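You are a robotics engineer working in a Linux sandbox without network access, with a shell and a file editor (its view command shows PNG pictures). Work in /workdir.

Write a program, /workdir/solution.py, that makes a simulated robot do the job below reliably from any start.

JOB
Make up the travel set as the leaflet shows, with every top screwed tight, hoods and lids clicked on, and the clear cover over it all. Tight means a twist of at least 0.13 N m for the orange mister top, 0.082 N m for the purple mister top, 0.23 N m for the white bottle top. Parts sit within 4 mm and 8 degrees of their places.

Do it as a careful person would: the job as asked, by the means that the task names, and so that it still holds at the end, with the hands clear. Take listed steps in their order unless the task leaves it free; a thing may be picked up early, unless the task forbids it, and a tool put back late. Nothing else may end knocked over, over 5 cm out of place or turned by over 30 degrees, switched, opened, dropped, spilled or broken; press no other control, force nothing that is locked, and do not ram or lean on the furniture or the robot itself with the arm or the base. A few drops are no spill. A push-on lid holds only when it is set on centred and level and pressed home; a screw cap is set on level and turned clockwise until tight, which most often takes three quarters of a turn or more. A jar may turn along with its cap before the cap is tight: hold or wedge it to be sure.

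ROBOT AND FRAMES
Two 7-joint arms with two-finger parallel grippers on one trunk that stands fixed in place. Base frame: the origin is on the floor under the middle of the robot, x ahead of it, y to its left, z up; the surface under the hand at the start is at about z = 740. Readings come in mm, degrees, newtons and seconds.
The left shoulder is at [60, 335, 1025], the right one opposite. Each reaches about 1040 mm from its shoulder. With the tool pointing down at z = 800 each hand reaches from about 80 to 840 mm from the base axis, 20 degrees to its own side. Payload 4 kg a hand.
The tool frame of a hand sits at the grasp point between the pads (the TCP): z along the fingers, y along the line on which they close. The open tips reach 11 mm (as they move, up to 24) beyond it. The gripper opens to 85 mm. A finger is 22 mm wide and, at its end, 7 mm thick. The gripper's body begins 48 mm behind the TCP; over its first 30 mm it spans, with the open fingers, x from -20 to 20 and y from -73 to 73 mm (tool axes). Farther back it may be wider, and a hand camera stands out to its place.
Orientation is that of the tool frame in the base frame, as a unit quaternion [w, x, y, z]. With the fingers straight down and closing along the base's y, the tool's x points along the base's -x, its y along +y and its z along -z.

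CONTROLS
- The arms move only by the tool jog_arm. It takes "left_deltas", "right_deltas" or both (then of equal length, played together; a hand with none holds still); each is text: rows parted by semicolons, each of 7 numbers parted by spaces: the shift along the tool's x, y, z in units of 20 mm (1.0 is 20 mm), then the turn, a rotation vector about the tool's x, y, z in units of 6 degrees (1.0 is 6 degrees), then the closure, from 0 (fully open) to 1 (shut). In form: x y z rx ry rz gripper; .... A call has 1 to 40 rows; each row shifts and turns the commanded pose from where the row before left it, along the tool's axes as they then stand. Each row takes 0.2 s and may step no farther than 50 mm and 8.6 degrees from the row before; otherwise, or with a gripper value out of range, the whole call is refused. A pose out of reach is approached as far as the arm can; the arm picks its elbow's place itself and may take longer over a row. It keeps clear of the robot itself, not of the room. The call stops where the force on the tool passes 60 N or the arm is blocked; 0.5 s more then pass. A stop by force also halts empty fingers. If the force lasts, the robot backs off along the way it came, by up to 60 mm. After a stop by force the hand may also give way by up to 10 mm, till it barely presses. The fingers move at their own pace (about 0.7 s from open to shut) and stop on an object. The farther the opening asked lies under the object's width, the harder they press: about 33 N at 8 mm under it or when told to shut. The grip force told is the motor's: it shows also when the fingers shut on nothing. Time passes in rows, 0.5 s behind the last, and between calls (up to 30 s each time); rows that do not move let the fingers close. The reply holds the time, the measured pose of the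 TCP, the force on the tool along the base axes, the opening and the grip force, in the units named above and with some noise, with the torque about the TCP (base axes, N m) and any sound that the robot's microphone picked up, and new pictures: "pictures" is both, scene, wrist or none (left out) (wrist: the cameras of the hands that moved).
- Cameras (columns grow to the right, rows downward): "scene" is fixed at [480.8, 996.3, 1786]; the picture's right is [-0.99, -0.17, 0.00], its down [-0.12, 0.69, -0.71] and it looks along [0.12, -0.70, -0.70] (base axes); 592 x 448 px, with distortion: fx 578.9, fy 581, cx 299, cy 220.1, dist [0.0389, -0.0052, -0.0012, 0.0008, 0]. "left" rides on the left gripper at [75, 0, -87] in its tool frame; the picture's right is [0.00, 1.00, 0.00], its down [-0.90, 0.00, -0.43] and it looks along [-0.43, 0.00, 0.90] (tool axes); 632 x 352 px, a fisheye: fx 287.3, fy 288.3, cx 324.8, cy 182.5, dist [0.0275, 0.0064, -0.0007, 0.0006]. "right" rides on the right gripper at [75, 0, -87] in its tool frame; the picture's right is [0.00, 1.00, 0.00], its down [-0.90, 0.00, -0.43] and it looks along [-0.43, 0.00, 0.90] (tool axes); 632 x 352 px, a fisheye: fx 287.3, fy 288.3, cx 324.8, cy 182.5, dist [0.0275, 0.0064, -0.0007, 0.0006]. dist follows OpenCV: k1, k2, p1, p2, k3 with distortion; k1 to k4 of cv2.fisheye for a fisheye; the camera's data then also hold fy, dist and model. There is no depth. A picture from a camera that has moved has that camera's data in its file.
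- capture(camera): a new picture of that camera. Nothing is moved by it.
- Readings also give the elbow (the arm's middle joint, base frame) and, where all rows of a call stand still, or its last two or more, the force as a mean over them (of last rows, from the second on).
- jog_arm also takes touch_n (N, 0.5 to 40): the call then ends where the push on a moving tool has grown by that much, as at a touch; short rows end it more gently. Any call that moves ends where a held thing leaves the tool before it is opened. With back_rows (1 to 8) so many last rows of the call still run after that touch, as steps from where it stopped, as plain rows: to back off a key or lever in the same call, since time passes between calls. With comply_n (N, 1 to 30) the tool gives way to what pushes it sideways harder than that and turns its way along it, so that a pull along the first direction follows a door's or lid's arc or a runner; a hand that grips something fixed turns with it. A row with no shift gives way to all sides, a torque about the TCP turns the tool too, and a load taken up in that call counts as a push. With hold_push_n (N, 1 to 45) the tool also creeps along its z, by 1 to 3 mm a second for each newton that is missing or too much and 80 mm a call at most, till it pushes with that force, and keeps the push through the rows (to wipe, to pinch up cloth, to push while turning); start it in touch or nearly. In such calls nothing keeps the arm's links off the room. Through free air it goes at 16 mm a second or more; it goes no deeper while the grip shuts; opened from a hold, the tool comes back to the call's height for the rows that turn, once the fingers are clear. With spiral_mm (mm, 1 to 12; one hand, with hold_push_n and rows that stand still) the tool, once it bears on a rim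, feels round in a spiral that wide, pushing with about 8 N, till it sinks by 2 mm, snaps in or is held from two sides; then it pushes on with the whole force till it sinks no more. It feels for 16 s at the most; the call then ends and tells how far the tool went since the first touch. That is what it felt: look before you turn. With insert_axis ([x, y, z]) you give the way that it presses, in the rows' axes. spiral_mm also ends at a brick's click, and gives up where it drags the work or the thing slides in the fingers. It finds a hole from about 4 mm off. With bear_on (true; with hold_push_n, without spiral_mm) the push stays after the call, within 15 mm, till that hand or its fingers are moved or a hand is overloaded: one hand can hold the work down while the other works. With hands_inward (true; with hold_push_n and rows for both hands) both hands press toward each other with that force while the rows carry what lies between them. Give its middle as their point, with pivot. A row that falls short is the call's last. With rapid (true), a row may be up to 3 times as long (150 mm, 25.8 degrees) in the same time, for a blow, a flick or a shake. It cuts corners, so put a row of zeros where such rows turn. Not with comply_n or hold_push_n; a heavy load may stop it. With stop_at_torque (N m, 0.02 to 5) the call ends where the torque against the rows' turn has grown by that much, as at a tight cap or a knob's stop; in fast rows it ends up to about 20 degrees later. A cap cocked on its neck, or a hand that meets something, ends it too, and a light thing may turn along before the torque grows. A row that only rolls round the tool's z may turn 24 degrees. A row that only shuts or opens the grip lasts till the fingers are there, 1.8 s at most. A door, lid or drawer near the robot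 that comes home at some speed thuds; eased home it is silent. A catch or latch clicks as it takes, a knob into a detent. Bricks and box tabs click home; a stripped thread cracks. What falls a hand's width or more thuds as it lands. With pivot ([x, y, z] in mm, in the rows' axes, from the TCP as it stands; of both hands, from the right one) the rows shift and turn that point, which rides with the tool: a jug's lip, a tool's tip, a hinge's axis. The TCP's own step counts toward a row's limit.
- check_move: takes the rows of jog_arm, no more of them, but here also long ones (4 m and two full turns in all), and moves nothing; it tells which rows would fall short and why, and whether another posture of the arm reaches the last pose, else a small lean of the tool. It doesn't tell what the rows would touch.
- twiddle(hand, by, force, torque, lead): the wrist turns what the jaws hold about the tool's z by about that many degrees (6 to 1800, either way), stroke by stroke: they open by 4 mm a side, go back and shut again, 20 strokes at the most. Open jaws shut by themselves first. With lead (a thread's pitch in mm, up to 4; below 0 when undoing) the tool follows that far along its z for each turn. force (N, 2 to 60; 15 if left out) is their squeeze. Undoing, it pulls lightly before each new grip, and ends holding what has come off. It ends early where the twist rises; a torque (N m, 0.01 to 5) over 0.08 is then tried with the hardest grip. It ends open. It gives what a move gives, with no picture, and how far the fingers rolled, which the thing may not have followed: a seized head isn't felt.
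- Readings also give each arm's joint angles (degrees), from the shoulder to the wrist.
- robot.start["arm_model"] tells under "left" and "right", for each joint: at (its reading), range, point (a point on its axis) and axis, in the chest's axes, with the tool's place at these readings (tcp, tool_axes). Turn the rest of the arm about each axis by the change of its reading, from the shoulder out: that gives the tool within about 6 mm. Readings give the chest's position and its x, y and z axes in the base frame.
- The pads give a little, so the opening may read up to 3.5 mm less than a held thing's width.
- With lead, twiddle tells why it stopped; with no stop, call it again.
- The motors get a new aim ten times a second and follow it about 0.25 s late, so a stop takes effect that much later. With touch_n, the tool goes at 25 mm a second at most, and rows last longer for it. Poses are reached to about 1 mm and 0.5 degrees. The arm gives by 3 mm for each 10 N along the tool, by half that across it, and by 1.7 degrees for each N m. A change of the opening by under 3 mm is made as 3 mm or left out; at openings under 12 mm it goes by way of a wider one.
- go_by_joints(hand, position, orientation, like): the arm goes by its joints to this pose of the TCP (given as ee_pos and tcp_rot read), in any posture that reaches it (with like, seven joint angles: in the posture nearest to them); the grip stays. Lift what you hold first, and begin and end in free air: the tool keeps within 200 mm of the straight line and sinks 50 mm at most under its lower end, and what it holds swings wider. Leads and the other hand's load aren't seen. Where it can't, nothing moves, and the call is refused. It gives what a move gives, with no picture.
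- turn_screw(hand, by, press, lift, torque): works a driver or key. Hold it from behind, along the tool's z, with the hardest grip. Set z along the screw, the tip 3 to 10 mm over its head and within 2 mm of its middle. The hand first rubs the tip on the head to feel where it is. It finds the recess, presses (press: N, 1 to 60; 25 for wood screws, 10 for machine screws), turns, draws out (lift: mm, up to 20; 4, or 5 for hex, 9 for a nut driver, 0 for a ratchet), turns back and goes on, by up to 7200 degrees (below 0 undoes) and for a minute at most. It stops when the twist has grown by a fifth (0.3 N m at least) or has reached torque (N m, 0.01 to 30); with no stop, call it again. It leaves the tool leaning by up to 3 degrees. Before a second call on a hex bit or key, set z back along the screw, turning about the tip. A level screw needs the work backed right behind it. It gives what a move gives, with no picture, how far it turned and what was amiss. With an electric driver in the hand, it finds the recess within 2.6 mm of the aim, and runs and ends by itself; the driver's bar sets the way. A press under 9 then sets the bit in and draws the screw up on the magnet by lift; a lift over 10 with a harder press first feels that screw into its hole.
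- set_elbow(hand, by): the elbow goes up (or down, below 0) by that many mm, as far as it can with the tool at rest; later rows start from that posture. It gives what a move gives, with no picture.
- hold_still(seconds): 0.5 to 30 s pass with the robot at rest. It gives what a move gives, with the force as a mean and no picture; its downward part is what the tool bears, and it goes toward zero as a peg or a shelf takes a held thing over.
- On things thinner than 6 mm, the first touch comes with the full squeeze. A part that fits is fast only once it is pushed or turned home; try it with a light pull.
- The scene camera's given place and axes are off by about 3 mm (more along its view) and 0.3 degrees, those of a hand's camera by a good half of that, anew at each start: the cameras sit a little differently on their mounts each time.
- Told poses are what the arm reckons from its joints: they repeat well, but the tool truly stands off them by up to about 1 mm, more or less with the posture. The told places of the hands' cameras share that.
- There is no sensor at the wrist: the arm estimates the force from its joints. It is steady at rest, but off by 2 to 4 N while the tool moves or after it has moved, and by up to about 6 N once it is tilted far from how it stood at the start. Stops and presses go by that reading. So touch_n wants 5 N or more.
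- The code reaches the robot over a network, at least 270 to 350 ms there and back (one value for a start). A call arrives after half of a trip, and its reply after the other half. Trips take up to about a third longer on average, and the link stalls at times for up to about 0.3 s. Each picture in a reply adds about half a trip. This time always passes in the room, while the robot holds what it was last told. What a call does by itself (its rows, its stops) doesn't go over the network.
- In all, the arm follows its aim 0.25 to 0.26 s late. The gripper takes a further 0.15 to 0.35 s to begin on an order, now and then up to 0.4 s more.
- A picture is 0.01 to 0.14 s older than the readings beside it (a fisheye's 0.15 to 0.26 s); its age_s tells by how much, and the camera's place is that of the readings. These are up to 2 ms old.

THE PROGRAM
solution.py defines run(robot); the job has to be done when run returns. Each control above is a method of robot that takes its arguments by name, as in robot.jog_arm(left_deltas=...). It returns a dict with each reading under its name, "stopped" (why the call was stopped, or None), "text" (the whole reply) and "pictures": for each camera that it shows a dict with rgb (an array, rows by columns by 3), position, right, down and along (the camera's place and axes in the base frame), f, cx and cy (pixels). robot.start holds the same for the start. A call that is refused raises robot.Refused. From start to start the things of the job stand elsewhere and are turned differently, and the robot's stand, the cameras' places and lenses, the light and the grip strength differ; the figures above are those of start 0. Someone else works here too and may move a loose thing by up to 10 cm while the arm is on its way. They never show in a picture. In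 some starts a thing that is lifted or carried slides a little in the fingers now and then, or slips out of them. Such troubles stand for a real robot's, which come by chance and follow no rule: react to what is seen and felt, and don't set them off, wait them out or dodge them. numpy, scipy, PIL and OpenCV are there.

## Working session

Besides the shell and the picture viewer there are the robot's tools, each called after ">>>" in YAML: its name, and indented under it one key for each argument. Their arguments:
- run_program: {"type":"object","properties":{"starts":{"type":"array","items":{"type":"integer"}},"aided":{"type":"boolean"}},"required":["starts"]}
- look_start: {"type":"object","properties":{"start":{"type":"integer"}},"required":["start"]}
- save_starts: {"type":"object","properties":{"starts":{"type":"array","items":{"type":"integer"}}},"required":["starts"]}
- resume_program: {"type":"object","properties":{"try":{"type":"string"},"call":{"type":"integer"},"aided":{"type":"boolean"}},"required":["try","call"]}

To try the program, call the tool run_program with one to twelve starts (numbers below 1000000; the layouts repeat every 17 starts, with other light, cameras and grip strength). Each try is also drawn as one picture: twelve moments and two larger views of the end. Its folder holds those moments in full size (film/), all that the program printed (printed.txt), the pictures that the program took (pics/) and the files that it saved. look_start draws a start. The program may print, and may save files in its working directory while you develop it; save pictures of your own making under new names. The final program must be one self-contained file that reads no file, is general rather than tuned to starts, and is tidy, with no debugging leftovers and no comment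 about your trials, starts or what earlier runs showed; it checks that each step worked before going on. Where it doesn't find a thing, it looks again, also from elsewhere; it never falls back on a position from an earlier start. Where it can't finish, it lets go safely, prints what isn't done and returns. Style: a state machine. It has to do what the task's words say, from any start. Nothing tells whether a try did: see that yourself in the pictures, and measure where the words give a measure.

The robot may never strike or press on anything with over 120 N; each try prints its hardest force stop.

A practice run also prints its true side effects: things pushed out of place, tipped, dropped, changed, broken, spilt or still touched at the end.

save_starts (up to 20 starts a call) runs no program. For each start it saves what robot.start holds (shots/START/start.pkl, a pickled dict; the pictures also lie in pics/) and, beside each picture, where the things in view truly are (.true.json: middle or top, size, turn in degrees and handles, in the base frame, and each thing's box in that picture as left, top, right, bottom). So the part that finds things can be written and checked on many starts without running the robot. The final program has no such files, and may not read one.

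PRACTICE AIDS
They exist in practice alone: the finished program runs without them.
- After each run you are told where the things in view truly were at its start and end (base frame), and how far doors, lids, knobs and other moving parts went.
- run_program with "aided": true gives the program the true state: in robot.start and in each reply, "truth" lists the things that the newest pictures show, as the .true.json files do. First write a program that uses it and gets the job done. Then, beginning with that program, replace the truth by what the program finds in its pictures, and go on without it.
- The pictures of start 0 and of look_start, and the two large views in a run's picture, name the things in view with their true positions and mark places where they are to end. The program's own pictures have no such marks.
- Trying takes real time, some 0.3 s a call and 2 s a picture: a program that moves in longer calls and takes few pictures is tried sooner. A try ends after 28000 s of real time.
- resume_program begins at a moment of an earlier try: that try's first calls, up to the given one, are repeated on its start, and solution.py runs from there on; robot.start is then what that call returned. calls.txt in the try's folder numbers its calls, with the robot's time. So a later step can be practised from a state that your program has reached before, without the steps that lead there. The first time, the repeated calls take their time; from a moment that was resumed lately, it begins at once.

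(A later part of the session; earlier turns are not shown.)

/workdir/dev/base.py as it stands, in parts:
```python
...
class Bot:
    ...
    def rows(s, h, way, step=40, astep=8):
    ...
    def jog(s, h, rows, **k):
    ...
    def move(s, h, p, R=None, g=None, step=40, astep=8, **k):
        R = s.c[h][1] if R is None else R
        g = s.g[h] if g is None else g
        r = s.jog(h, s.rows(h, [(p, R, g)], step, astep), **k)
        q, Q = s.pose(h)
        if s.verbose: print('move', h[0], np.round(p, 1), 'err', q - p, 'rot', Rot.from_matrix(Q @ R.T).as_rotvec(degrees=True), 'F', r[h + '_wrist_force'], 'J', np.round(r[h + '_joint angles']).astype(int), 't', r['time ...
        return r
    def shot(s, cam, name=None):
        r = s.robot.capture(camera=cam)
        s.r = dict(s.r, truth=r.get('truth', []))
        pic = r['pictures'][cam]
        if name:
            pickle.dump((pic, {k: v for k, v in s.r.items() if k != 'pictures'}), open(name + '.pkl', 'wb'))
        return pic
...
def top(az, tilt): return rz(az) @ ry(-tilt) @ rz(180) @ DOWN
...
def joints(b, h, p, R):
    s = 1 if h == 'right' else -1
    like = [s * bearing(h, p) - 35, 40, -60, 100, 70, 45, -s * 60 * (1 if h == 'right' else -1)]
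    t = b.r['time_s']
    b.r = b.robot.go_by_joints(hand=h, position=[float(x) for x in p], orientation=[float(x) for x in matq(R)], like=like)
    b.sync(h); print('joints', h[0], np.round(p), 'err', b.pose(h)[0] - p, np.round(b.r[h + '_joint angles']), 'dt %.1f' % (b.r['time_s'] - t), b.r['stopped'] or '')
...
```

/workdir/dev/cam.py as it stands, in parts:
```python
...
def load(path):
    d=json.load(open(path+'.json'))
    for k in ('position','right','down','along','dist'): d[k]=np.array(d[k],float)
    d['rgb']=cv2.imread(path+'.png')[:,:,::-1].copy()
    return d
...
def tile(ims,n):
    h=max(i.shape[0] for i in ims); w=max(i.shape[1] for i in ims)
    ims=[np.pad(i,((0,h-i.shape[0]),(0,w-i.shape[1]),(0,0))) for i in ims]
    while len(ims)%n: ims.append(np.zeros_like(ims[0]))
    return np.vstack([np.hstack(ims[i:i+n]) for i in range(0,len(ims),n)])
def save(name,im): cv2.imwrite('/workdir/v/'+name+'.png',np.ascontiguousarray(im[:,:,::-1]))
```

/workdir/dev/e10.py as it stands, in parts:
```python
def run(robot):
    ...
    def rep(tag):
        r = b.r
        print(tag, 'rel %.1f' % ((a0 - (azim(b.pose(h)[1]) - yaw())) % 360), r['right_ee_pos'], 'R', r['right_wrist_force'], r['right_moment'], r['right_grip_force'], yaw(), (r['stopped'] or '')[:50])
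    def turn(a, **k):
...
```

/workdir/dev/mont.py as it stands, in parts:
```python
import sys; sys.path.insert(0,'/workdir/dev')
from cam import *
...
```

View /workdir/v/a1.png

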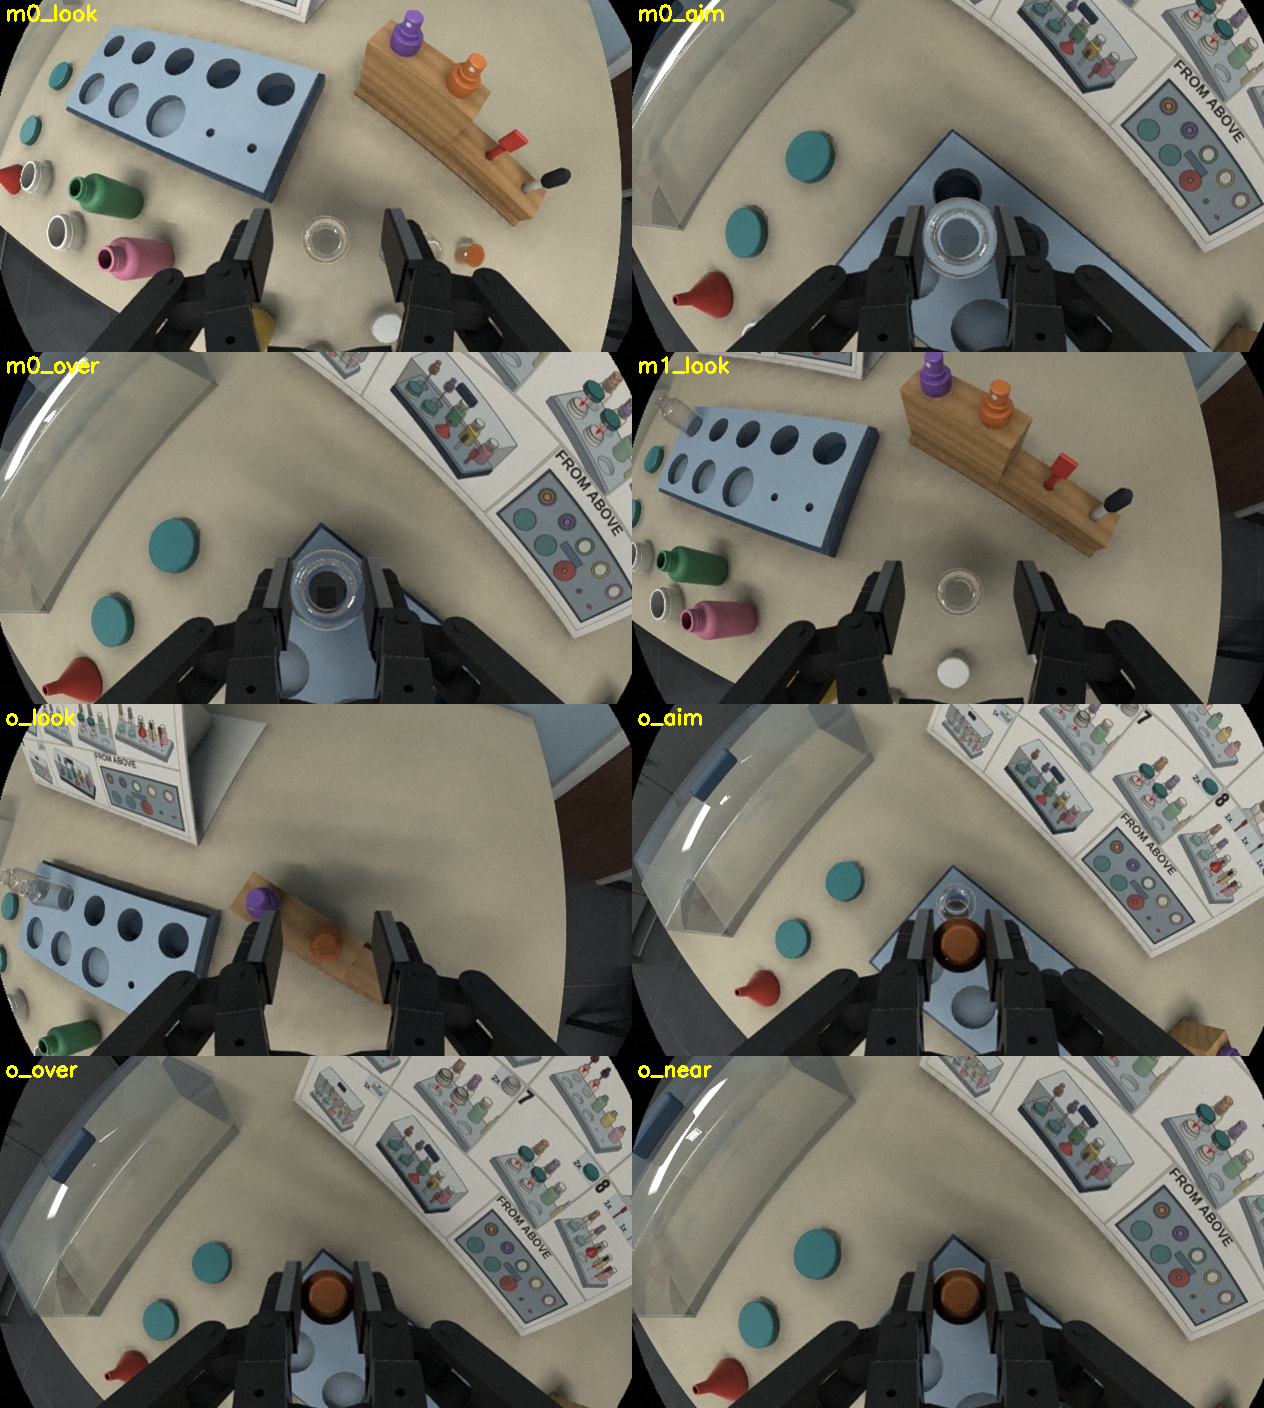

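View /workdir/v/a2.png

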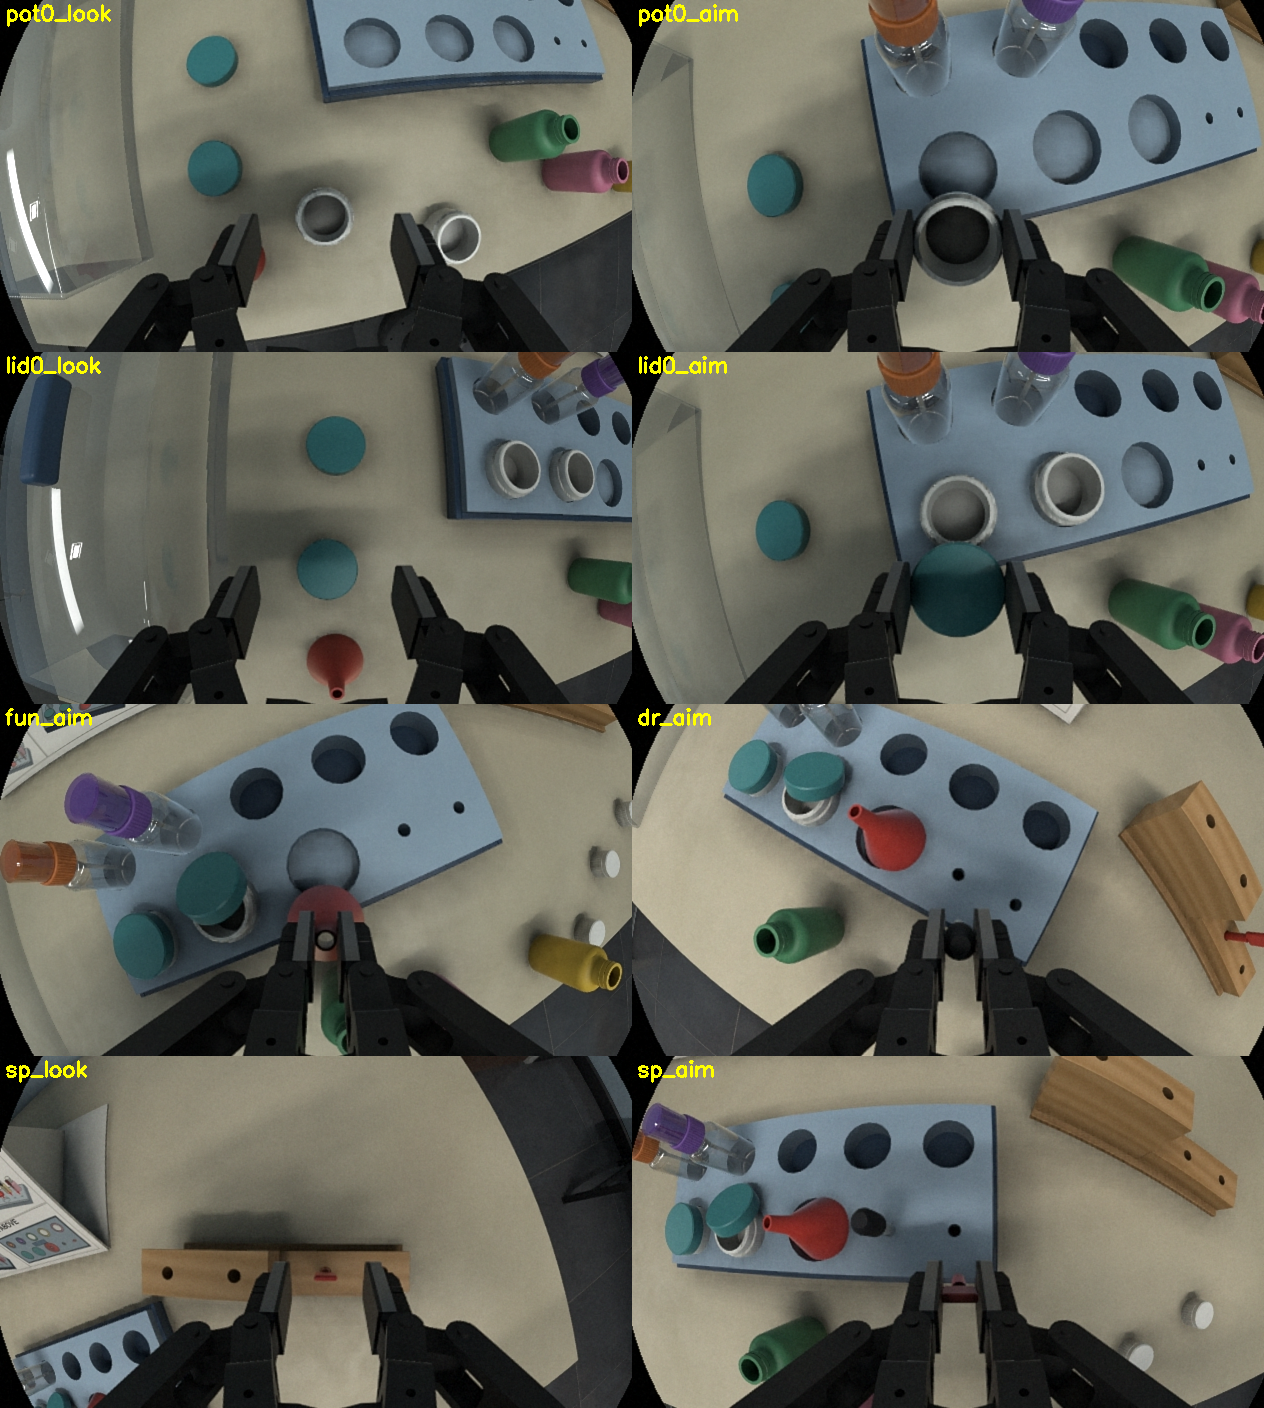

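```bash
cd /workdir; grep -l spiral dev/*.py; grep -h -n spiral dev/*.py | cut -c1-220; cat > /tmp/m.py <<'E'
import sys; sys.path.insert(0,'/workdir/dev')
from cam import *
ims=[]
for s in range(17):
    p=load(f'/workdir/shots/{s}/pics/000_right')
    im=cv2.resize(p['rgb'],None,fx=.6,fy=.6,interpolation=cv2.INTER_AREA); cv2.putText(im,str(s),(5,20),0,.7,(255,255,0),2); ims.append(im)
    r=pickle.load(open(f'/workdir/shots/{s}/start.pkl','rb'))
    print(s,r['left_ee_pos'],r['right_ee_pos'],r['right_tcp_rot'],r['chest position'],p['f'],p['fy'],p['cx'],p['cy'],p['rgb'].shape)
save('a',tile(ims,4))
print(r.keys()); print({k:v for k,v in r['pictures']['left'].items() if k!='rgb'})
E
python3 /tmp/m.py
```

```text
dev/e3.py
dev/e4.py
21:    still(b, h, 10, hold_push_n=15, spiral_mm=4, insert_axis=list(R.T @ [0, 0, -1.0])); show(b, h, 'spiral')
17:        still(b, h, 10, hold_push_n=10, spiral_mm=3); show(b, h, 'spiral'); truth(b, 'yellow', 'case')
0 [432.2, 155.3, 1073.9] [493.0, -228.7, 1035.6] [0.0, 0.0, 1.0, 0.001] [0.2, -0.0, 1024.9] 287.3 288.3 324.8 182.5 (352, 632, 3)
1 [416.9, 193.6, 1074.3] [480.1, -254.1, 1050.0] [0.0, 0.0, 1.0, -0.001] [-0.1, 0.0, 1024.9] 287.3 288.3 324.8 182.5 (352, 632, 3)
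2 [486.1, 243.3, 1057.1] [415.6, -196.1, 1073.7] [0.0, -0.001, 1.0, 0.0] [-0.2, -0.3, 1024.5] 287.3 288.3 324.8 182.5 (352, 632, 3)
3 [511.6, 183.0, 1017.3] [488.1, -240.4, 1009.8] [0.0, 0.001, 1.0, 0.0] [0.0, -0.0, 1024.8] 287.3 288.3 324.8 182.5 (352, 632, 3)
4 [484.2, 246.3, 1066.2] [504.3, -202.8, 1003.9] [0.0, 0.001, 1.0, 0.0] [0.2, 0.1, 1024.8] 287.3 288.3 324.8 182.5 (352, 632, 3)
5 [483.9, 246.7, 1057.8] [408.8, -210.6, 1088.5] [0.001, 0.0, 1.0, 0.0] [0.0, 0.1, 1024.8] 287.3 288.3 324.8 182.5 (352, 632, 3)
6 [477.1, 260.2, 1090.0] [506.5, -196.3, 1001.7] [0.0, 0.0, 1.0, 0.0] [0.1, 0.1, 1024.6] 287.3 288.3 324.8 182.5 (352, 632, 3)
7 [435.3, 147.7, 1080.3] [483.0, -248.8, 1043.4] [0.001, 0.0, 1.0, 0.0] [-0.0, -0.1, 1024.8] 287.3 288.3 324.8 182.5 (352, 632, 3)
8 [424.4, 175.9, 1068.0] [518.0, -165.3, 1024.3] [-0.001, 0.0, 1.0, 0.0] [-0.1, 0.1, 1024.9] 287.3 288.3 324.8 182.5 (352, 632, 3)
9 [482.4, 250.0, 1046.4] [499.9, -212.8, 1014.8] [0.0, 0.0, 1.0, 0.0] [-0.1, -0.0, 1024.7] 287.3 288.3 324.8 182.5 (352, 632, 3)
10 [479.9, 255.4, 1057.0] [485.4, -243.8, 1030.2] [0.0, 0.0, 1.0, 0.0] [0.1, 0.0, 1024.7] 287.3 288.3 324.8 182.5 (352, 632, 3)
11 [508.7, 191.4, 1011.8] [491.3, -232.7, 1008.1] [0.001, 0.0, 1.0, 0.001] [0.0, -0.0, 1024.7] 287.3 288.3 324.8 182.5 (352, 632, 3)
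12 [435.0, 149.6, 1050.7] [498.6, -216.5, 1055.4] [0.001, 0.0, 1.0, 0.0] [0.2, -0.0, 1024.9] 287.3 288.3 324.8 182.5 (352, 632, 3)
13 [511.0, 185.1, 1025.2] [426.8, -171.7, 1076.7] [0.001, -0.001, 1.0, 0.0] [0.0, 0.0, 1024.9] 287.3 288.3 324.8 182.5 (352, 632, 3)
14 [489.5, 236.7, 1022.4] [433.0, -155.4, 1093.1] [0.0, 0.0, 1.0, 0.0] [-0.1, 0.0, 1024.8] 287.3 288.3 324.8 182.5 (352, 632, 3)
15 [500.9, 210.9, 1041.9] [511.1, -183.7, 1030.3] [-0.001, 0.001, 1.0, 0.0] [0.1, 0.2, 1024.7] 287.3 288.3 324.8 182.5 (352, 632, 3)
16 [499.2, 215.3, 1042.9] [485.9, -245.0, 1066.8] [0.001, 0.0, 1.0, 0.0] [-0.1, -0.1, 1024.8] 287.3 288.3 324.8 182.5 (352, 632, 3)
dict_keys(['stopped', 'text', 'time_s', 'left_ee_pos', 'left_tcp_rot', 'left_wrist_force', 'left_moment', 'left_opening', 'left_grip_force', 'left_joint angles', 'left_elbow', 'right_ee_pos', 'right_tcp_rot', 'right_wrist_force', 'right_moment', 'right_opening', 'right_grip_force', 'right_joint angles', 'right_elbow', 'chest position', 'chest axes', 'pictures', 'arm_model'])
{'position': array([ 424.2,  214.2, 1129.8]), 'right': array([-1.4e-03,  1.0e+00, -6.0e-04]), 'down': array([0.9024, 0.0015, 0.4308]), 'along': array([ 4.308e-01,  1.000e-04, -9.024e-01]), 'f': 287.3, 'cx': 324.8, 'cy': 182.5, 'fy': 288.3, 'dist': array([ 0.0275,  0.0064, -0.0007,  0.0006]), 'model': 'fisheye', 'age_s': 0.197}
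```

View /workdir/v/a.png

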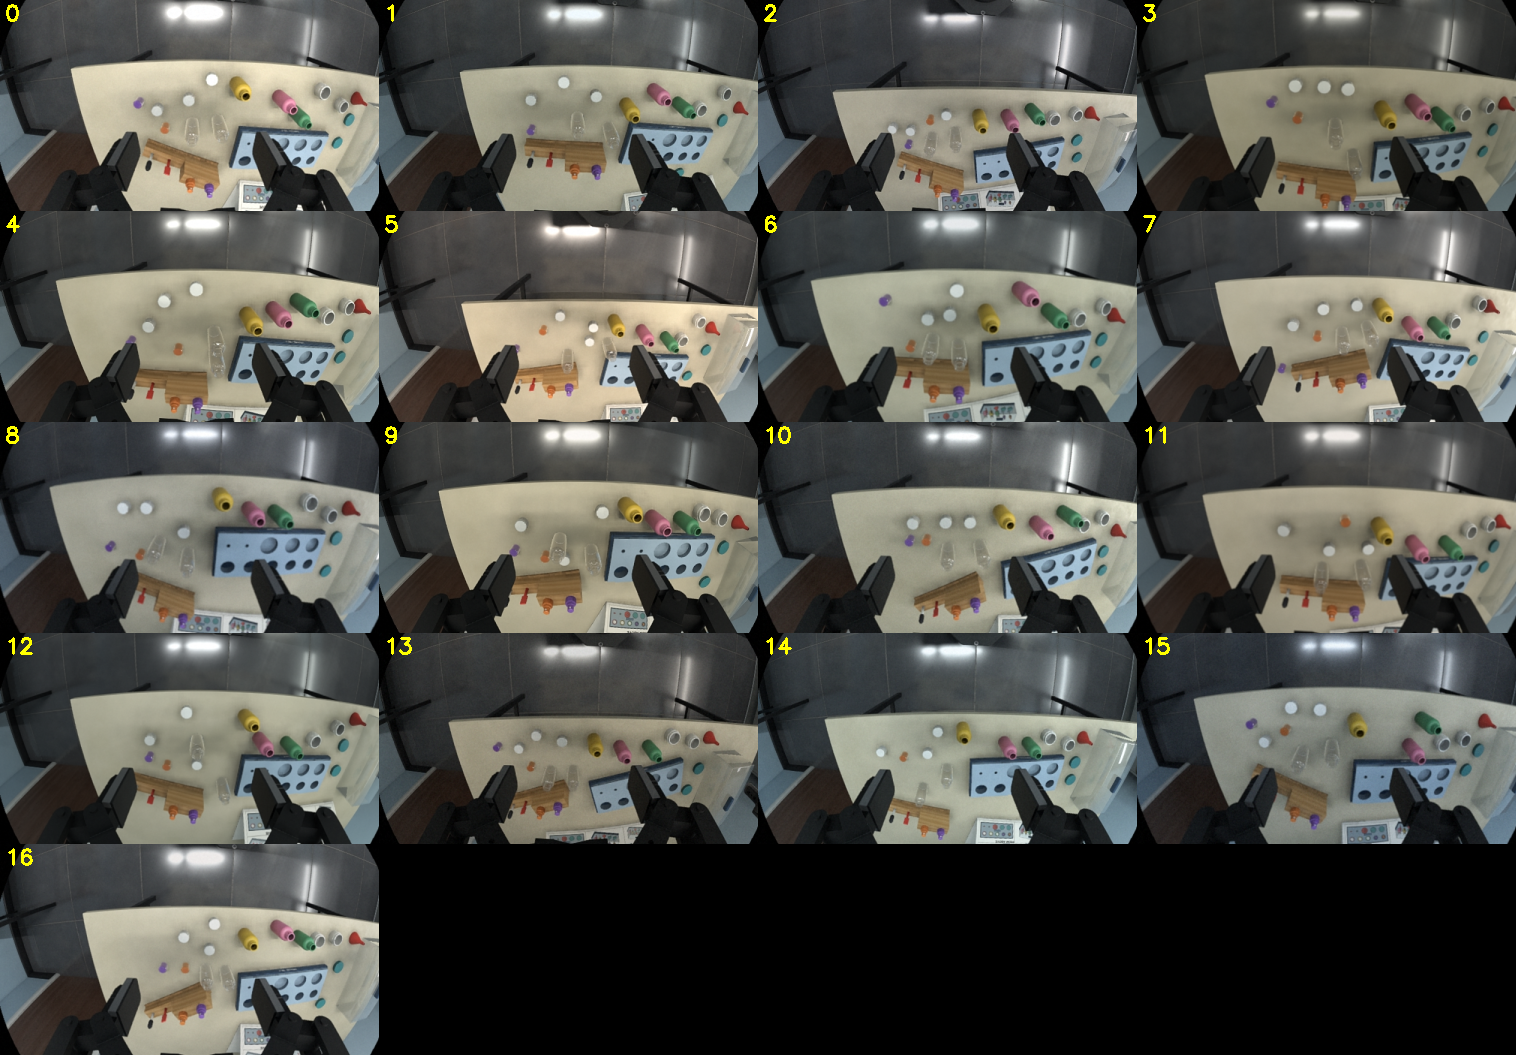

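```bash
cd /workdir; cat > dev/e14.py <<'E'
def run(robot):
    b = Bot(robot); b.verbose = False; views = []
    print(b.r['right_opening'])
    joints(b, 'left', [400, 450, 1050], top(20, 10))
    for h, pts, park in (('right', [(520, -330), (520, -100), (690, -100), (690, -330)], ([400, -450, 1050], top(-20, 10))),
                   ('left', [(520, 330), (520, 100), (690, 100), (690, 330)], ([400, 450, 1050], top(20, 10)))):
        for i, (x, y) in enumerate(pts):
            R = top(0, 25); p = np.array([x, y, 1040]) - R @ [75, 0, -87]
            if i == 0: joints(b, h, p + [0, 0, 50], R)
            b.jog(h, b.rows(h, [(p, R, 0)]) + [[0] * 7], pictures='wrist')
            views.append((h, b.r['pictures'][h], {k: v for k, v in b.r.items() if k != 'pictures'}))
        if h == 'right': b.move(h, *park)
    pickle.dump(views, open('survey.pkl', 'wb'))
E
cat dev/base.py dev/e14.py > solution.py; python3 - <<'E'
import json
for s in range(17):
    t=json.load(open(f'/workdir/shots/{s}/pics/000_scene.true.json'))['things']
    print(s,sorted({x['foot_top_z'][0] for x in t}),len(t), end='; ')
E
```

```text
0 [740.0, 746.0, 750.0] 16; 1 [740.0, 746.0, 750.0] 16; 2 [740.0, 746.0, 750.0] 16; 3 [740.0, 746.0, 750.0] 16; 4 [740.0, 746.0, 750.0] 16; 5 [740.0, 746.0, 750.0] 16; 6 [740.0, 746.0, 750.0] 16; 7 [740.0, 746.0, 750.0] 16; 8 [740.0, 746.0, 750.0] 16; 9 [740.0, 746.0, 750.0] 16; 10 [740.0, 746.0, 750.0] 16; 11 [740.0, 746.0, 750.0] 16; 12 [740.0, 746.0, 750.0] 16; 13 [740.0, 746.0, 750.0] 16; 14 [740.0, 746.0, 750.0] 16; 15 [740.0, 746.0, 750.0] 16; 16 [740.0, 746.0, 750.0] 16; 
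```

>>> run_program:
  starts: [0]
  aided: true

```text
start 0: the program ran to its end; ended at 43 s after 12 calls; force stops 0; side effects: none; picture: runs/023_start0/film.png
truly, at the start (base frame, mm): travel case middle [733.0, 34.0, 755.0], turned -96.0 degrees; mister bottle middle [632.0, -172.0, 785.0], turned -102.0 degrees; mister bottle middle [641.0, -237.0, 785.0], turned -86.0 degrees; green squeeze bottle middle [606.0, 38.0, 783.0], turned -95.0 degrees; yellow squeeze bottle middle [536.0, -132.0, 783.0], turned -110.0 degrees; pink squeeze bottle middle [565.0, -18.0, 783.0], turned -95.0 degrees; cream pot middle [584.0, 211.0, 755.0], turned -81.0 degrees; cream pot middle [543.0, 115.0, 755.0], turned -74.0 degrees; travel funnel middle [563.0, 290.0, 767.0], turned -107.0 degrees; dropper middle [725.0, -347.0, 788.0], turned -114.0 degrees; cream spatula middle [746.0, -301.0, 785.0], turned -114.0 degrees; case cover middle [734.0, 432.0, 806.0], turned -3.0 degrees; orange mister top middle [773.0, -242.0, 803.0], turned -114.0 degrees; orange mister hood middle [652.0, -306.0, 752.0], turned -89.0 degrees; purple mister top middle [796.0, -192.0, 803.0], turned -114.0 degrees; purple mister hood middle [581.0, -367.0, 752.0], turned -70.0 degrees
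truly, at the end (base frame, mm): travel case middle [733.0, 34.0, 755.0], turned -96.0 degrees; mister bottle middle [632.0, -172.0, 785.0], turned -102.0 degrees; mister bottle middle [641.0, -237.0, 785.0], turned -86.0 degrees; green squeeze bottle middle [606.0, 38.0, 783.0], turned -95.0 degrees; yellow squeeze bottle middle [536.0, -132.0, 783.0], turned -110.0 degrees; pink squeeze bottle middle [565.0, -18.0, 783.0], turned -95.0 degrees; cream pot middle [584.0, 211.0, 755.0], turned -81.0 degrees; cream pot middle [543.0, 115.0, 755.0], turned -74.0 degrees; travel funnel middle [563.0, 290.0, 767.0], turned -107.0 degrees; dropper middle [725.0, -347.0, 788.0], turned -114.0 degrees; cream spatula middle [746.0, -301.0, 785.0], turned -114.0 degrees; case cover middle [734.0, 432.0, 806.0], turned -3.0 degrees; orange mister top middle [773.0, -242.0, 803.0], turned -114.0 degrees; orange mister hood middle [652.0, -306.0, 752.0], turned -89.0 degrees; purple mister top middle [796.0, -192.0, 803.0], turned -114.0 degrees; purple mister hood middle [581.0, -367.0, 752.0], turned -70.0 degrees
85.1
joints l [ 400  450 1050] err [ 0.1 -0.3  0.1] [-91.  19. -91. 104.  24.  68. -26.] dt 9.4 
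joints r [ 489. -330.  979.] err [ 0.11  0.   -0.05] [-61.  23. -79. 118.  46.  40. -44.] dt 10.3 
joints l [489. 330. 979.] err [-0.29 -0.4  -0.15] [-62.  23. -80. 118.  46.  40. -44.] dt 2.4
```

>>> run_program:
  starts: [1,2,3,4,5,6,7,8]
  aided: true

```text
start 1: the program ran to its end; ended at 44 s after 12 calls; force stops 0; side effects: none; picture: runs/024_start1/film.png
truly, at the start (base frame, mm): travel case middle [713.0, 46.0, 755.0], turned -96.0 degrees; mister bottle middle [645.0, -159.0, 785.0], turned -83.0 degrees; mister bottle middle [616.0, -243.0, 785.0], turned -84.0 degrees; green squeeze bottle middle [571.0, 35.0, 783.0], turned -71.0 degrees; yellow squeeze bottle middle [578.0, -119.0, 783.0], turned -103.0 degrees; pink squeeze bottle middle [537.0, -49.0, 783.0], turned -62.0 degrees; cream pot middle [531.0, 207.0, 755.0], turned -91.0 degrees; cream pot middle [585.0, 116.0, 755.0], turned -109.0 degrees; travel funnel middle [586.0, 323.0, 767.0], turned -105.0 degrees; dropper middle [712.0, -365.0, 788.0], turned -94.0 degrees; cream spatula middle [715.0, -315.0, 785.0], turned -94.0 degrees; case cover middle [675.0, 445.0, 806.0], turned -3.0 degrees; orange mister top middle [719.0, -250.0, 803.0], turned -94.0 degrees; purple mister top middle [722.0, -195.0, 803.0], turned -94.0 degrees; purple mister hood middle [650.0, -367.0, 752.0], turned -116.0 degrees; white bottle top middle [553.0, -199.0, 751.0], turned -74.0 degrees
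truly, at the end (base frame, mm): travel case middle [713.0, 46.0, 755.0], turned -96.0 degrees; mister bottle middle [645.0, -159.0, 785.0], turned -83.0 degrees; mister bottle middle [616.0, -243.0, 785.0], turned -84.0 degrees; green squeeze bottle middle [571.0, 35.0, 783.0], turned -71.0 degrees; yellow squeeze bottle middle [578.0, -119.0, 783.0], turned -103.0 degrees; pink squeeze bottle middle [537.0, -49.0, 783.0], turned -62.0 degrees; cream pot middle [531.0, 207.0, 755.0], turned -91.0 degrees; cream pot middle [585.0, 116.0, 755.0], turned -109.0 degrees; travel funnel middle [586.0, 323.0, 767.0], turned -105.0 degrees; dropper middle [712.0, -365.0, 788.0], turned -94.0 degrees; cream spatula middle [715.0, -315.0, 785.0], turned -94.0 degrees; case cover middle [675.0, 445.0, 806.0], turned -3.0 degrees; orange mister top middle [719.0, -250.0, 803.0], turned -94.0 degrees; orange mister hood middle [783.0, -211.0, 752.0], turned -82.0 degrees; purple mister top middle [722.0, -195.0, 803.0], turned -94.0 degrees; purple mister hood middle [650.0, -367.0, 752.0], turned -116.0 degrees
85.1
joints l [ 400  450 1050] err [ 0.   0.1 -0.2] [-91.  19. -91. 104.  24.  68. -26.] dt 9.8 
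joints r [ 489. -330.  979.] err [-0.19  0.   -0.05] [-62.  23. -80. 118.  46.  40. -43.] dt 10.4 
joints l [489. 330. 979.] err [-0.39 -0.1  -0.05] [-62.  23. -80. 118.  46.  40. -44.] dt 2.5

start 2: the program ran to its end; ended at 44 s after 12 calls; force stops 0; side effects: none; picture: runs/024_start2/film.png
truly, at the start (base frame, mm): travel case middle [730.0, 35.0, 755.0], turned -82.0 degrees; mister bottle middle [611.0, -186.0, 785.0], turned -87.0 degrees; mister bottle middle [629.0, -254.0, 785.0], turned -85.0 degrees; green squeeze bottle middle [538.0, 29.0, 783.0], turned -101.0 degrees; yellow squeeze bottle middle [557.0, -123.0, 783.0], turned -97.0 degrees; pink squeeze bottle middle [557.0, -42.0, 783.0], turned -106.0 degrees; cream pot middle [552.0, 196.0, 755.0], turned -84.0 degrees; cream pot middle [565.0, 109.0, 755.0], turned -69.0 degrees; travel funnel middle [554.0, 273.0, 767.0], turned -87.0 degrees; dropper middle [724.0, -345.0, 788.0], turned -112.0 degrees; cream spatula middle [743.0, -299.0, 785.0], turned -112.0 degrees; case cover middle [720.0, 443.0, 806.0], turned 7.0 degrees; orange mister top middle [767.0, -238.0, 803.0], turned -112.0 degrees; orange mister hood middle [569.0, -254.0, 752.0], turned -90.0 degrees; purple mister top middle [788.0, -187.0, 803.0], turned -112.0 degrees; purple mister hood middle [654.0, -327.0, 752.0], turned -114.0 degrees
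truly, at the end (base frame, mm): travel case middle [730.0, 35.0, 755.0], turned -82.0 degrees; mister bottle middle [611.0, -186.0, 785.0], turned -87.0 degrees; mister bottle middle [629.0, -254.0, 785.0], turned -85.0 degrees; green squeeze bottle middle [538.0, 29.0, 783.0], turned -101.0 degrees; yellow squeeze bottle middle [557.0, -123.0, 783.0], turned -97.0 degrees; pink squeeze bottle middle [557.0, -42.0, 783.0], turned -106.0 degrees; cream pot middle [552.0, 196.0, 755.0], turned -84.0 degrees; cream pot middle [565.0, 109.0, 755.0], turned -69.0 degrees; travel funnel middle [554.0, 273.0, 767.0], turned -87.0 degrees; dropper middle [724.0, -345.0, 788.0], turned -112.0 degrees; cream spatula middle [743.0, -299.0, 785.0], turned -112.0 degrees; case cover middle [720.0, 443.0, 806.0], turned 7.0 degrees; orange mister top middle [767.0, -238.0, 803.0], turned -112.0 degrees; orange mister hood middle [569.0, -254.0, 752.0], turned -90.0 degrees; purple mister top middle [788.0, -187.0, 803.0], turned -112.0 degrees; purple mister hood middle [654.0, -327.0, 752.0], turned -114.0 degrees
85.1
joints l [ 400  450 1050] err [ 0.1  0.  -0.6] [-92.  19. -91. 104.  24.  68. -25.] dt 10.3 
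joints r [ 489. -330.  979.] err [-0.29  0.    0.15] [-62.  23. -80. 118.  46.  40. -43.] dt 10.7 
joints l [489. 330. 979.] err [0.11 0.2  0.25] [-62.  23. -79. 118.  46.  40. -44.] dt 2.4

start 3: the program ran to its end; ended at 42 s after 12 calls; force stops 0; side effects: none; picture: runs/024_start3/film.png
truly, at the start (base frame, mm): travel case middle [731.0, 25.0, 755.0], turned -87.0 degrees; mister bottle middle [708.0, -186.0, 785.0], turned -92.0 degrees; mister bottle middle [617.0, -233.0, 785.0], turned -125.0 degrees; green squeeze bottle middle [590.0, 23.0, 783.0], turned -90.0 degrees; yellow squeeze bottle middle [576.0, -127.0, 783.0], turned -101.0 degrees; pink squeeze bottle middle [558.0, -54.0, 783.0], turned -63.0 degrees; cream pot middle [565.0, 207.0, 755.0], turned -110.0 degrees; cream pot middle [586.0, 112.0, 755.0], turned -86.0 degrees; travel funnel middle [561.0, 304.0, 767.0], turned -74.0 degrees; dropper middle [773.0, -372.0, 788.0], turned -99.0 degrees; cream spatula middle [781.0, -323.0, 785.0], turned -99.0 degrees; case cover middle [687.0, 430.0, 806.0], turned 4.0 degrees; orange mister top middle [792.0, -259.0, 803.0], turned -99.0 degrees; orange mister hood middle [597.0, -318.0, 752.0], turned -115.0 degrees; purple mister top middle [800.0, -205.0, 803.0], turned -99.0 degrees; purple mister hood middle [556.0, -374.0, 752.0], turned -121.0 degrees
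truly, at the end (base frame, mm): travel case middle [731.0, 25.0, 755.0], turned -87.0 degrees; mister bottle middle [708.0, -186.0, 785.0], turned -92.0 degrees; mister bottle middle [617.0, -233.0, 785.0], turned -125.0 degrees; green squeeze bottle middle [590.0, 23.0, 783.0], turned -90.0 degrees; yellow squeeze bottle middle [576.0, -127.0, 783.0], turned -101.0 degrees; pink squeeze bottle middle [558.0, -54.0, 783.0], turned -63.0 degrees; cream pot middle [565.0, 207.0, 755.0], turned -110.0 degrees; cream pot middle [586.0, 112.0, 755.0], turned -86.0 degrees; travel funnel middle [561.0, 304.0, 767.0], turned -74.0 degrees; dropper middle [773.0, -372.0, 788.0], turned -99.0 degrees; cream spatula middle [781.0, -323.0, 785.0], turned -99.0 degrees; case cover middle [684.0, 507.0, 806.0], turned 5.0 degrees; orange mister top middle [792.0, -259.0, 803.0], turned -99.0 degrees; orange mister hood middle [597.0, -318.0, 752.0], turned -115.0 degrees; purple mister top middle [800.0, -205.0, 803.0], turned -99.0 degrees; purple mister hood middle [556.0, -374.0, 752.0], turned -121.0 degrees
85.2
joints l [ 400  450 1050] err [ 0.1 -0.1 -0.1] [-91.  19. -91. 104.  24.  68. -26.] dt 9.5 
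joints r [ 489. -330.  979.] err [-0.09  0.   -0.05] [-62.  23. -80. 118.  47.  40. -44.] dt 10.4 
joints l [489. 330. 979.] err [-0.29 -0.3  -0.05] [-62.  23. -80. 118.  47.  40. -44.] dt 2.4

start 4: the program ran to its end; ended at 44 s after 12 calls; force stops 0; side effects: none; picture: runs/024_start4/film.png
truly, at the start (base frame, mm): travel case middle [721.0, 49.0, 755.0], turned -97.0 degrees; mister bottle middle [680.0, -155.0, 785.0], turned -94.0 degrees; mister bottle middle [625.0, -159.0, 785.0], turned -86.0 degrees; green squeeze bottle middle [543.0, 35.0, 783.0], turned -102.0 degrees; yellow squeeze bottle middle [580.0, -87.0, 783.0], turned -78.0 degrees; pink squeeze bottle middle [565.0, -25.0, 783.0], turned -88.0 degrees; cream pot middle [550.0, 208.0, 755.0], turned -103.0 degrees; cream pot middle [578.0, 137.0, 755.0], turned -104.0 degrees; travel funnel middle [551.0, 278.0, 767.0], turned -85.0 degrees; dropper middle [769.0, -368.0, 788.0], turned -92.0 degrees; cream spatula middle [771.0, -318.0, 785.0], turned -92.0 degrees; case cover middle [741.0, 430.0, 806.0], turned -16.0 degrees; orange mister top middle [774.0, -253.0, 803.0], turned -92.0 degrees; orange mister hood middle [669.0, -244.0, 752.0], turned -128.0 degrees; purple mister top middle [776.0, -198.0, 803.0], turned -92.0 degrees; purple mister hood middle [649.0, -360.0, 752.0], turned -116.0 degrees
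truly, at the end (base frame, mm): travel case middle [721.0, 49.0, 755.0], turned -97.0 degrees; mister bottle middle [680.0, -155.0, 785.0], turned -94.0 degrees; mister bottle middle [625.0, -159.0, 785.0], turned -86.0 degrees; green squeeze bottle middle [543.0, 35.0, 783.0], turned -102.0 degrees; yellow squeeze bottle middle [580.0, -87.0, 783.0], turned -78.0 degrees; pink squeeze bottle middle [565.0, -25.0, 783.0], turned -88.0 degrees; cream pot middle [550.0, 208.0, 755.0], turned -103.0 degrees; cream pot middle [578.0, 137.0, 755.0], turned -104.0 degrees; travel funnel middle [551.0, 278.0, 767.0], turned -85.0 degrees; dropper middle [769.0, -368.0, 788.0], turned -92.0 degrees; cream spatula middle [771.0, -318.0, 785.0], turned -92.0 degrees; case cover middle [741.0, 430.0, 806.0], turned -16.0 degrees; orange mister top middle [774.0, -253.0, 803.0], turned -92.0 degrees; orange mister hood middle [669.0, -244.0, 752.0], turned -128.0 degrees; purple mister top middle [776.0, -198.0, 803.0], turned -92.0 degrees; purple mister hood middle [649.0, -360.0, 752.0], turned -116.0 degrees
85.1
joints l [ 400  450 1050] err [0.  0.5 0.2] [-92.  19. -91. 104.  24.  68. -26.] dt 10.3 
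joints r [ 489. -330.  979.] err [ 0.21  0.3  -0.15] [-62.  23. -79. 118.  46.  40. -44.] dt 10.5 
joints l [489. 330. 979.] err [-0.09  0.4   0.15] [-62.  24. -80. 118.  47.  41. -44.] dt 2.5

start 5: the program ran to its end; ended at 43 s after 12 calls; force stops 0; side effects: none; picture: runs/024_start5/film.png
truly, at the start (base frame, mm): travel case middle [729.0, 42.0, 755.0], turned -96.0 degrees; mister bottle middle [610.0, -110.0, 785.0], turned -82.0 degrees; mister bottle middle [651.0, -228.0, 785.0], turned -65.0 degrees; green squeeze bottle middle [595.0, 80.0, 783.0], turned -96.0 degrees; yellow squeeze bottle middle [537.0, -98.0, 783.0], turned -124.0 degrees; pink squeeze bottle middle [569.0, -9.0, 783.0], turned -59.0 degrees; cream pot middle [536.0, 197.0, 755.0], turned -78.0 degrees; cream pot middle [603.0, 144.0, 755.0], turned -105.0 degrees; travel funnel middle [567.0, 276.0, 767.0], turned -86.0 degrees; dropper middle [751.0, -391.0, 788.0], turned -79.0 degrees; cream spatula middle [742.0, -342.0, 785.0], turned -79.0 degrees; case cover middle [667.0, 423.0, 806.0], turned 2.0 degrees; orange mister top middle [729.0, -278.0, 803.0], turned -79.0 degrees; orange mister hood middle [566.0, -297.0, 752.0], turned -107.0 degrees; purple mister top middle [718.0, -224.0, 803.0], turned -79.0 degrees; purple mister hood middle [635.0, -391.0, 752.0], turned -106.0 degrees
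truly, at the end (base frame, mm): travel case middle [729.0, 42.0, 755.0], turned -96.0 degrees; mister bottle middle [610.0, -110.0, 785.0], turned -82.0 degrees; mister bottle middle [651.0, -228.0, 785.0], turned -65.0 degrees; green squeeze bottle middle [595.0, 80.0, 783.0], turned -96.0 degrees; yellow squeeze bottle middle [537.0, -98.0, 783.0], turned -124.0 degrees; pink squeeze bottle middle [569.0, -9.0, 783.0], turned -59.0 degrees; cream pot middle [536.0, 197.0, 755.0], turned -78.0 degrees; cream pot middle [603.0, 144.0, 755.0], turned -105.0 degrees; travel funnel middle [567.0, 276.0, 767.0], turned -86.0 degrees; dropper middle [751.0, -391.0, 788.0], turned -79.0 degrees; cream spatula middle [742.0, -342.0, 785.0], turned -79.0 degrees; case cover middle [667.0, 423.0, 806.0], turned 2.0 degrees; orange mister top middle [729.0, -278.0, 803.0], turned -79.0 degrees; orange mister hood middle [566.0, -297.0, 752.0], turned -107.0 degrees; purple mister top middle [718.0, -224.0, 803.0], turned -79.0 degrees; purple mister hood middle [635.0, -391.0, 752.0], turned -106.0 degrees
85.1
joints l [ 400  450 1050] err [-0.2 -0.1 -0.2] [-91.  19. -91. 104.  24.  68. -26.] dt 10.2 
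joints r [ 489. -330.  979.] err [-0.09  0.4  -0.25] [-62.  23. -80. 118.  46.  40. -44.] dt 10.3 
joints l [489. 330. 979.] err [-0.09 -0.1   0.05] [-62.  24. -80. 118.  47.  40. -45.] dt 2.4

start 6: the program ran to its end; ended at 42 s after 12 calls; force stops 0; side effects: none; picture: runs/024_start6/film.png
truly, at the start (base frame, mm): travel case middle [703.0, 32.0, 755.0], turned -85.0 degrees; mister bottle middle [657.0, -184.0, 785.0], turned -106.0 degrees; mister bottle middle [641.0, -245.0, 785.0], turned -122.0 degrees; green squeeze bottle middle [567.0, 25.0, 783.0], turned -100.0 degrees; yellow squeeze bottle middle [573.0, -126.0, 783.0], turned -60.0 degrees; pink squeeze bottle middle [521.0, -55.0, 783.0], turned -86.0 degrees; cream pot middle [549.0, 203.0, 755.0], turned -125.0 degrees; cream pot middle [581.0, 116.0, 755.0], turned -85.0 degrees; travel funnel middle [577.0, 276.0, 767.0], turned -83.0 degrees; dropper middle [724.0, -354.0, 788.0], turned -92.0 degrees; cream spatula middle [726.0, -304.0, 785.0], turned -92.0 degrees; case cover middle [673.0, 421.0, 806.0], turned -11.0 degrees; orange mister top middle [728.0, -239.0, 803.0], turned -92.0 degrees; orange mister hood middle [658.0, -298.0, 752.0], turned -79.0 degrees; purple mister top middle [730.0, -184.0, 803.0], turned -92.0 degrees; purple mister hood middle [542.0, -343.0, 752.0], turned -107.0 degrees
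truly, at the end (base frame, mm): travel case middle [703.0, 32.0, 755.0], turned -85.0 degrees; mister bottle middle [657.0, -184.0, 785.0], turned -106.0 degrees; mister bottle middle [641.0, -245.0, 785.0], turned -122.0 degrees; green squeeze bottle middle [567.0, 25.0, 783.0], turned -100.0 degrees; yellow squeeze bottle middle [573.0, -126.0, 783.0], turned -60.0 degrees; pink squeeze bottle middle [521.0, -55.0, 783.0], turned -86.0 degrees; cream pot middle [549.0, 203.0, 755.0], turned -125.0 degrees; cream pot middle [581.0, 116.0, 755.0], turned -85.0 degrees; travel funnel middle [577.0, 276.0, 767.0], turned -83.0 degrees; dropper middle [724.0, -354.0, 788.0], turned -92.0 degrees; cream spatula middle [726.0, -304.0, 785.0], turned -92.0 degrees; case cover middle [673.0, 421.0, 806.0], turned -11.0 degrees; orange mister top middle [728.0, -239.0, 803.0], turned -92.0 degrees; orange mister hood middle [658.0, -298.0, 752.0], turned -79.0 degrees; purple mister top middle [730.0, -184.0, 803.0], turned -92.0 degrees; purple mister hood middle [542.0, -343.0, 752.0], turned -107.0 degrees
85.3
joints l [ 400  450 1050] err [ 0.2  0.1 -0.3] [-91.  19. -91. 104.  24.  68. -26.] dt 9.6 
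joints r [ 489. -330.  979.] err [-0.09 -0.5  -0.25] [-62.  23. -80. 118.  46.  40. -44.] dt 10.4 
joints l [489. 330. 979.] err [ 0.11 -0.1  -0.75] [-62.  23. -79. 118.  46.  40. -44.] dt 2.4

start 7: the program ran to its end; ended at 43 s after 12 calls; force stops 0; side effects: none; picture: runs/024_start7/film.png
truly, at the start (base frame, mm): travel case middle [737.0, 54.0, 755.0], turned -99.0 degrees; mister bottle middle [609.0, -157.0, 785.0], turned -94.0 degrees; mister bottle middle [626.0, -222.0, 785.0], turned -108.0 degrees; green squeeze bottle middle [598.0, 34.0, 783.0], turned -109.0 degrees; yellow squeeze bottle middle [550.0, -133.0, 783.0], turned -98.0 degrees; pink squeeze bottle middle [598.0, -47.0, 783.0], turned -108.0 degrees; cream pot middle [531.0, 190.0, 755.0], turned -97.0 degrees; cream pot middle [590.0, 100.0, 755.0], turned -82.0 degrees; travel funnel middle [543.0, 252.0, 767.0], turned -90.0 degrees; dropper middle [757.0, -338.0, 788.0], turned -74.0 degrees; cream spatula middle [744.0, -290.0, 785.0], turned -74.0 degrees; case cover middle [790.0, 397.0, 806.0], turned -1.0 degrees; orange mister top middle [726.0, -227.0, 803.0], turned -74.0 degrees; orange mister hood middle [634.0, -284.0, 752.0], turned -100.0 degrees; purple mister top middle [712.0, -174.0, 803.0], turned -74.0 degrees; purple mister hood middle [748.0, -397.0, 752.0], turned -92.0 degrees
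truly, at the end (base frame, mm): travel case middle [737.0, 54.0, 755.0], turned -99.0 degrees; mister bottle middle [609.0, -157.0, 785.0], turned -94.0 degrees; mister bottle middle [626.0, -222.0, 785.0], turned -108.0 degrees; green squeeze bottle middle [598.0, 34.0, 783.0], turned -109.0 degrees; yellow squeeze bottle middle [550.0, -133.0, 783.0], turned -98.0 degrees; pink squeeze bottle middle [598.0, -47.0, 783.0], turned -108.0 degrees; cream pot middle [531.0, 190.0, 755.0], turned -97.0 degrees; cream pot middle [590.0, 100.0, 755.0], turned -82.0 degrees; travel funnel middle [543.0, 252.0, 767.0], turned -90.0 degrees; dropper middle [757.0, -338.0, 788.0], turned -74.0 degrees; cream spatula middle [744.0, -290.0, 785.0], turned -74.0 degrees; case cover middle [790.0, 397.0, 806.0], turned -1.0 degrees; orange mister top middle [726.0, -227.0, 803.0], turned -74.0 degrees; orange mister hood middle [634.0, -284.0, 752.0], turned -100.0 degrees; purple mister top middle [712.0, -174.0, 803.0], turned -74.0 degrees; purple mister hood middle [748.0, -397.0, 752.0], turned -92.0 degrees
85.1
joints l [ 400  450 1050] err [0.2 0.2 0.4] [-91.  19. -91. 104.  24.  68. -26.] dt 9.3 
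joints r [ 489. -330.  979.] err [ 0.11  0.   -0.15] [-62.  23. -80. 118.  46.  40. -44.] dt 10.3 
joints l [489. 330. 979.] err [-0.09  0.2  -0.35] [-62.  23. -79. 118.  46.  40. -44.] dt 2.5

start 8: the program ran to its end; ended at 42 s after 12 calls; force stops 0; side effects: none; picture: runs/024_start8/film.png
truly, at the start (base frame, mm): travel case middle [673.0, 38.0, 755.0], turned -91.0 degrees; mister bottle middle [674.0, -182.0, 785.0], turned -86.0 degrees; mister bottle middle [640.0, -252.0, 785.0], turned -88.0 degrees; green squeeze bottle middle [562.0, 24.0, 783.0], turned -96.0 degrees; yellow squeeze bottle middle [528.0, -110.0, 783.0], turned -79.0 degrees; pink squeeze bottle middle [558.0, -42.0, 783.0], turned -100.0 degrees; cream pot middle [561.0, 195.0, 755.0], turned -93.0 degrees; cream pot middle [531.0, 113.0, 755.0], turned -107.0 degrees; travel funnel middle [542.0, 279.0, 767.0], turned -81.0 degrees; dropper middle [760.0, -351.0, 788.0], turned -115.0 degrees; cream spatula middle [781.0, -305.0, 785.0], turned -115.0 degrees; case cover middle [743.0, 418.0, 806.0], turned -2.0 degrees; orange mister top middle [808.0, -246.0, 803.0], turned -115.0 degrees; orange mister hood middle [676.0, -304.0, 752.0], turned -70.0 degrees; purple mister top middle [831.0, -196.0, 803.0], turned -115.0 degrees; purple mister hood middle [654.0, -385.0, 752.0], turned -98.0 degrees
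truly, at the end (base frame, mm): travel case middle [673.0, 38.0, 755.0], turned -91.0 degrees; mister bottle middle [674.0, -182.0, 785.0], turned -86.0 degrees; mister bottle middle [640.0, -252.0, 785.0], turned -88.0 degrees; green squeeze bottle middle [562.0, 24.0, 783.0], turned -96.0 degrees; yellow squeeze bottle middle [528.0, -110.0, 783.0], turned -79.0 degrees; pink squeeze bottle middle [558.0, -42.0, 783.0], turned -100.0 degrees; cream pot middle [561.0, 195.0, 755.0], turned -93.0 degrees; cream pot middle [531.0, 113.0, 755.0], turned -107.0 degrees; travel funnel middle [542.0, 279.0, 767.0], turned -81.0 degrees; dropper middle [760.0, -351.0, 788.0], turned -115.0 degrees; cream spatula middle [781.0, -305.0, 785.0], turned -115.0 degrees; case cover middle [743.0, 418.0, 806.0], turned -2.0 degrees; orange mister top middle [808.0, -246.0, 803.0], turned -115.0 degrees; orange mister hood middle [676.0, -304.0, 752.0], turned -70.0 degrees; purple mister top middle [831.0, -196.0, 803.0], turned -115.0 degrees; purple mister hood middle [654.0, -385.0, 752.0], turned -98.0 degrees
85.1
joints l [ 400  450 1050] err [ 0.1  0.2 -0.5] [-91.  19. -91. 104.  24.  68. -26.] dt 9.8 
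joints r [ 489. -330.  979.] err [ 0.31 -0.4  -0.05] [-62.  24. -80. 118.  47.  40. -44.] dt 10.2 
joints l [489. 330. 979.] err [-0.19 -0.5   0.45] [-62.  23. -80. 118.  47.  40. -44.] dt 2.3
```

```bash
cd /workdir; cat > /tmp/m.py <<'E'
import sys; sys.path.insert(0,'/workdir/dev')
from cam import *
V=pickle.load(open(sys.argv[1],'rb'))
save('a',tile([v[1]['rgb'] for v in V],2))
E
python3 /tmp/m.py runs/023_start0/survey.pkl
```

```text
(no output)
```

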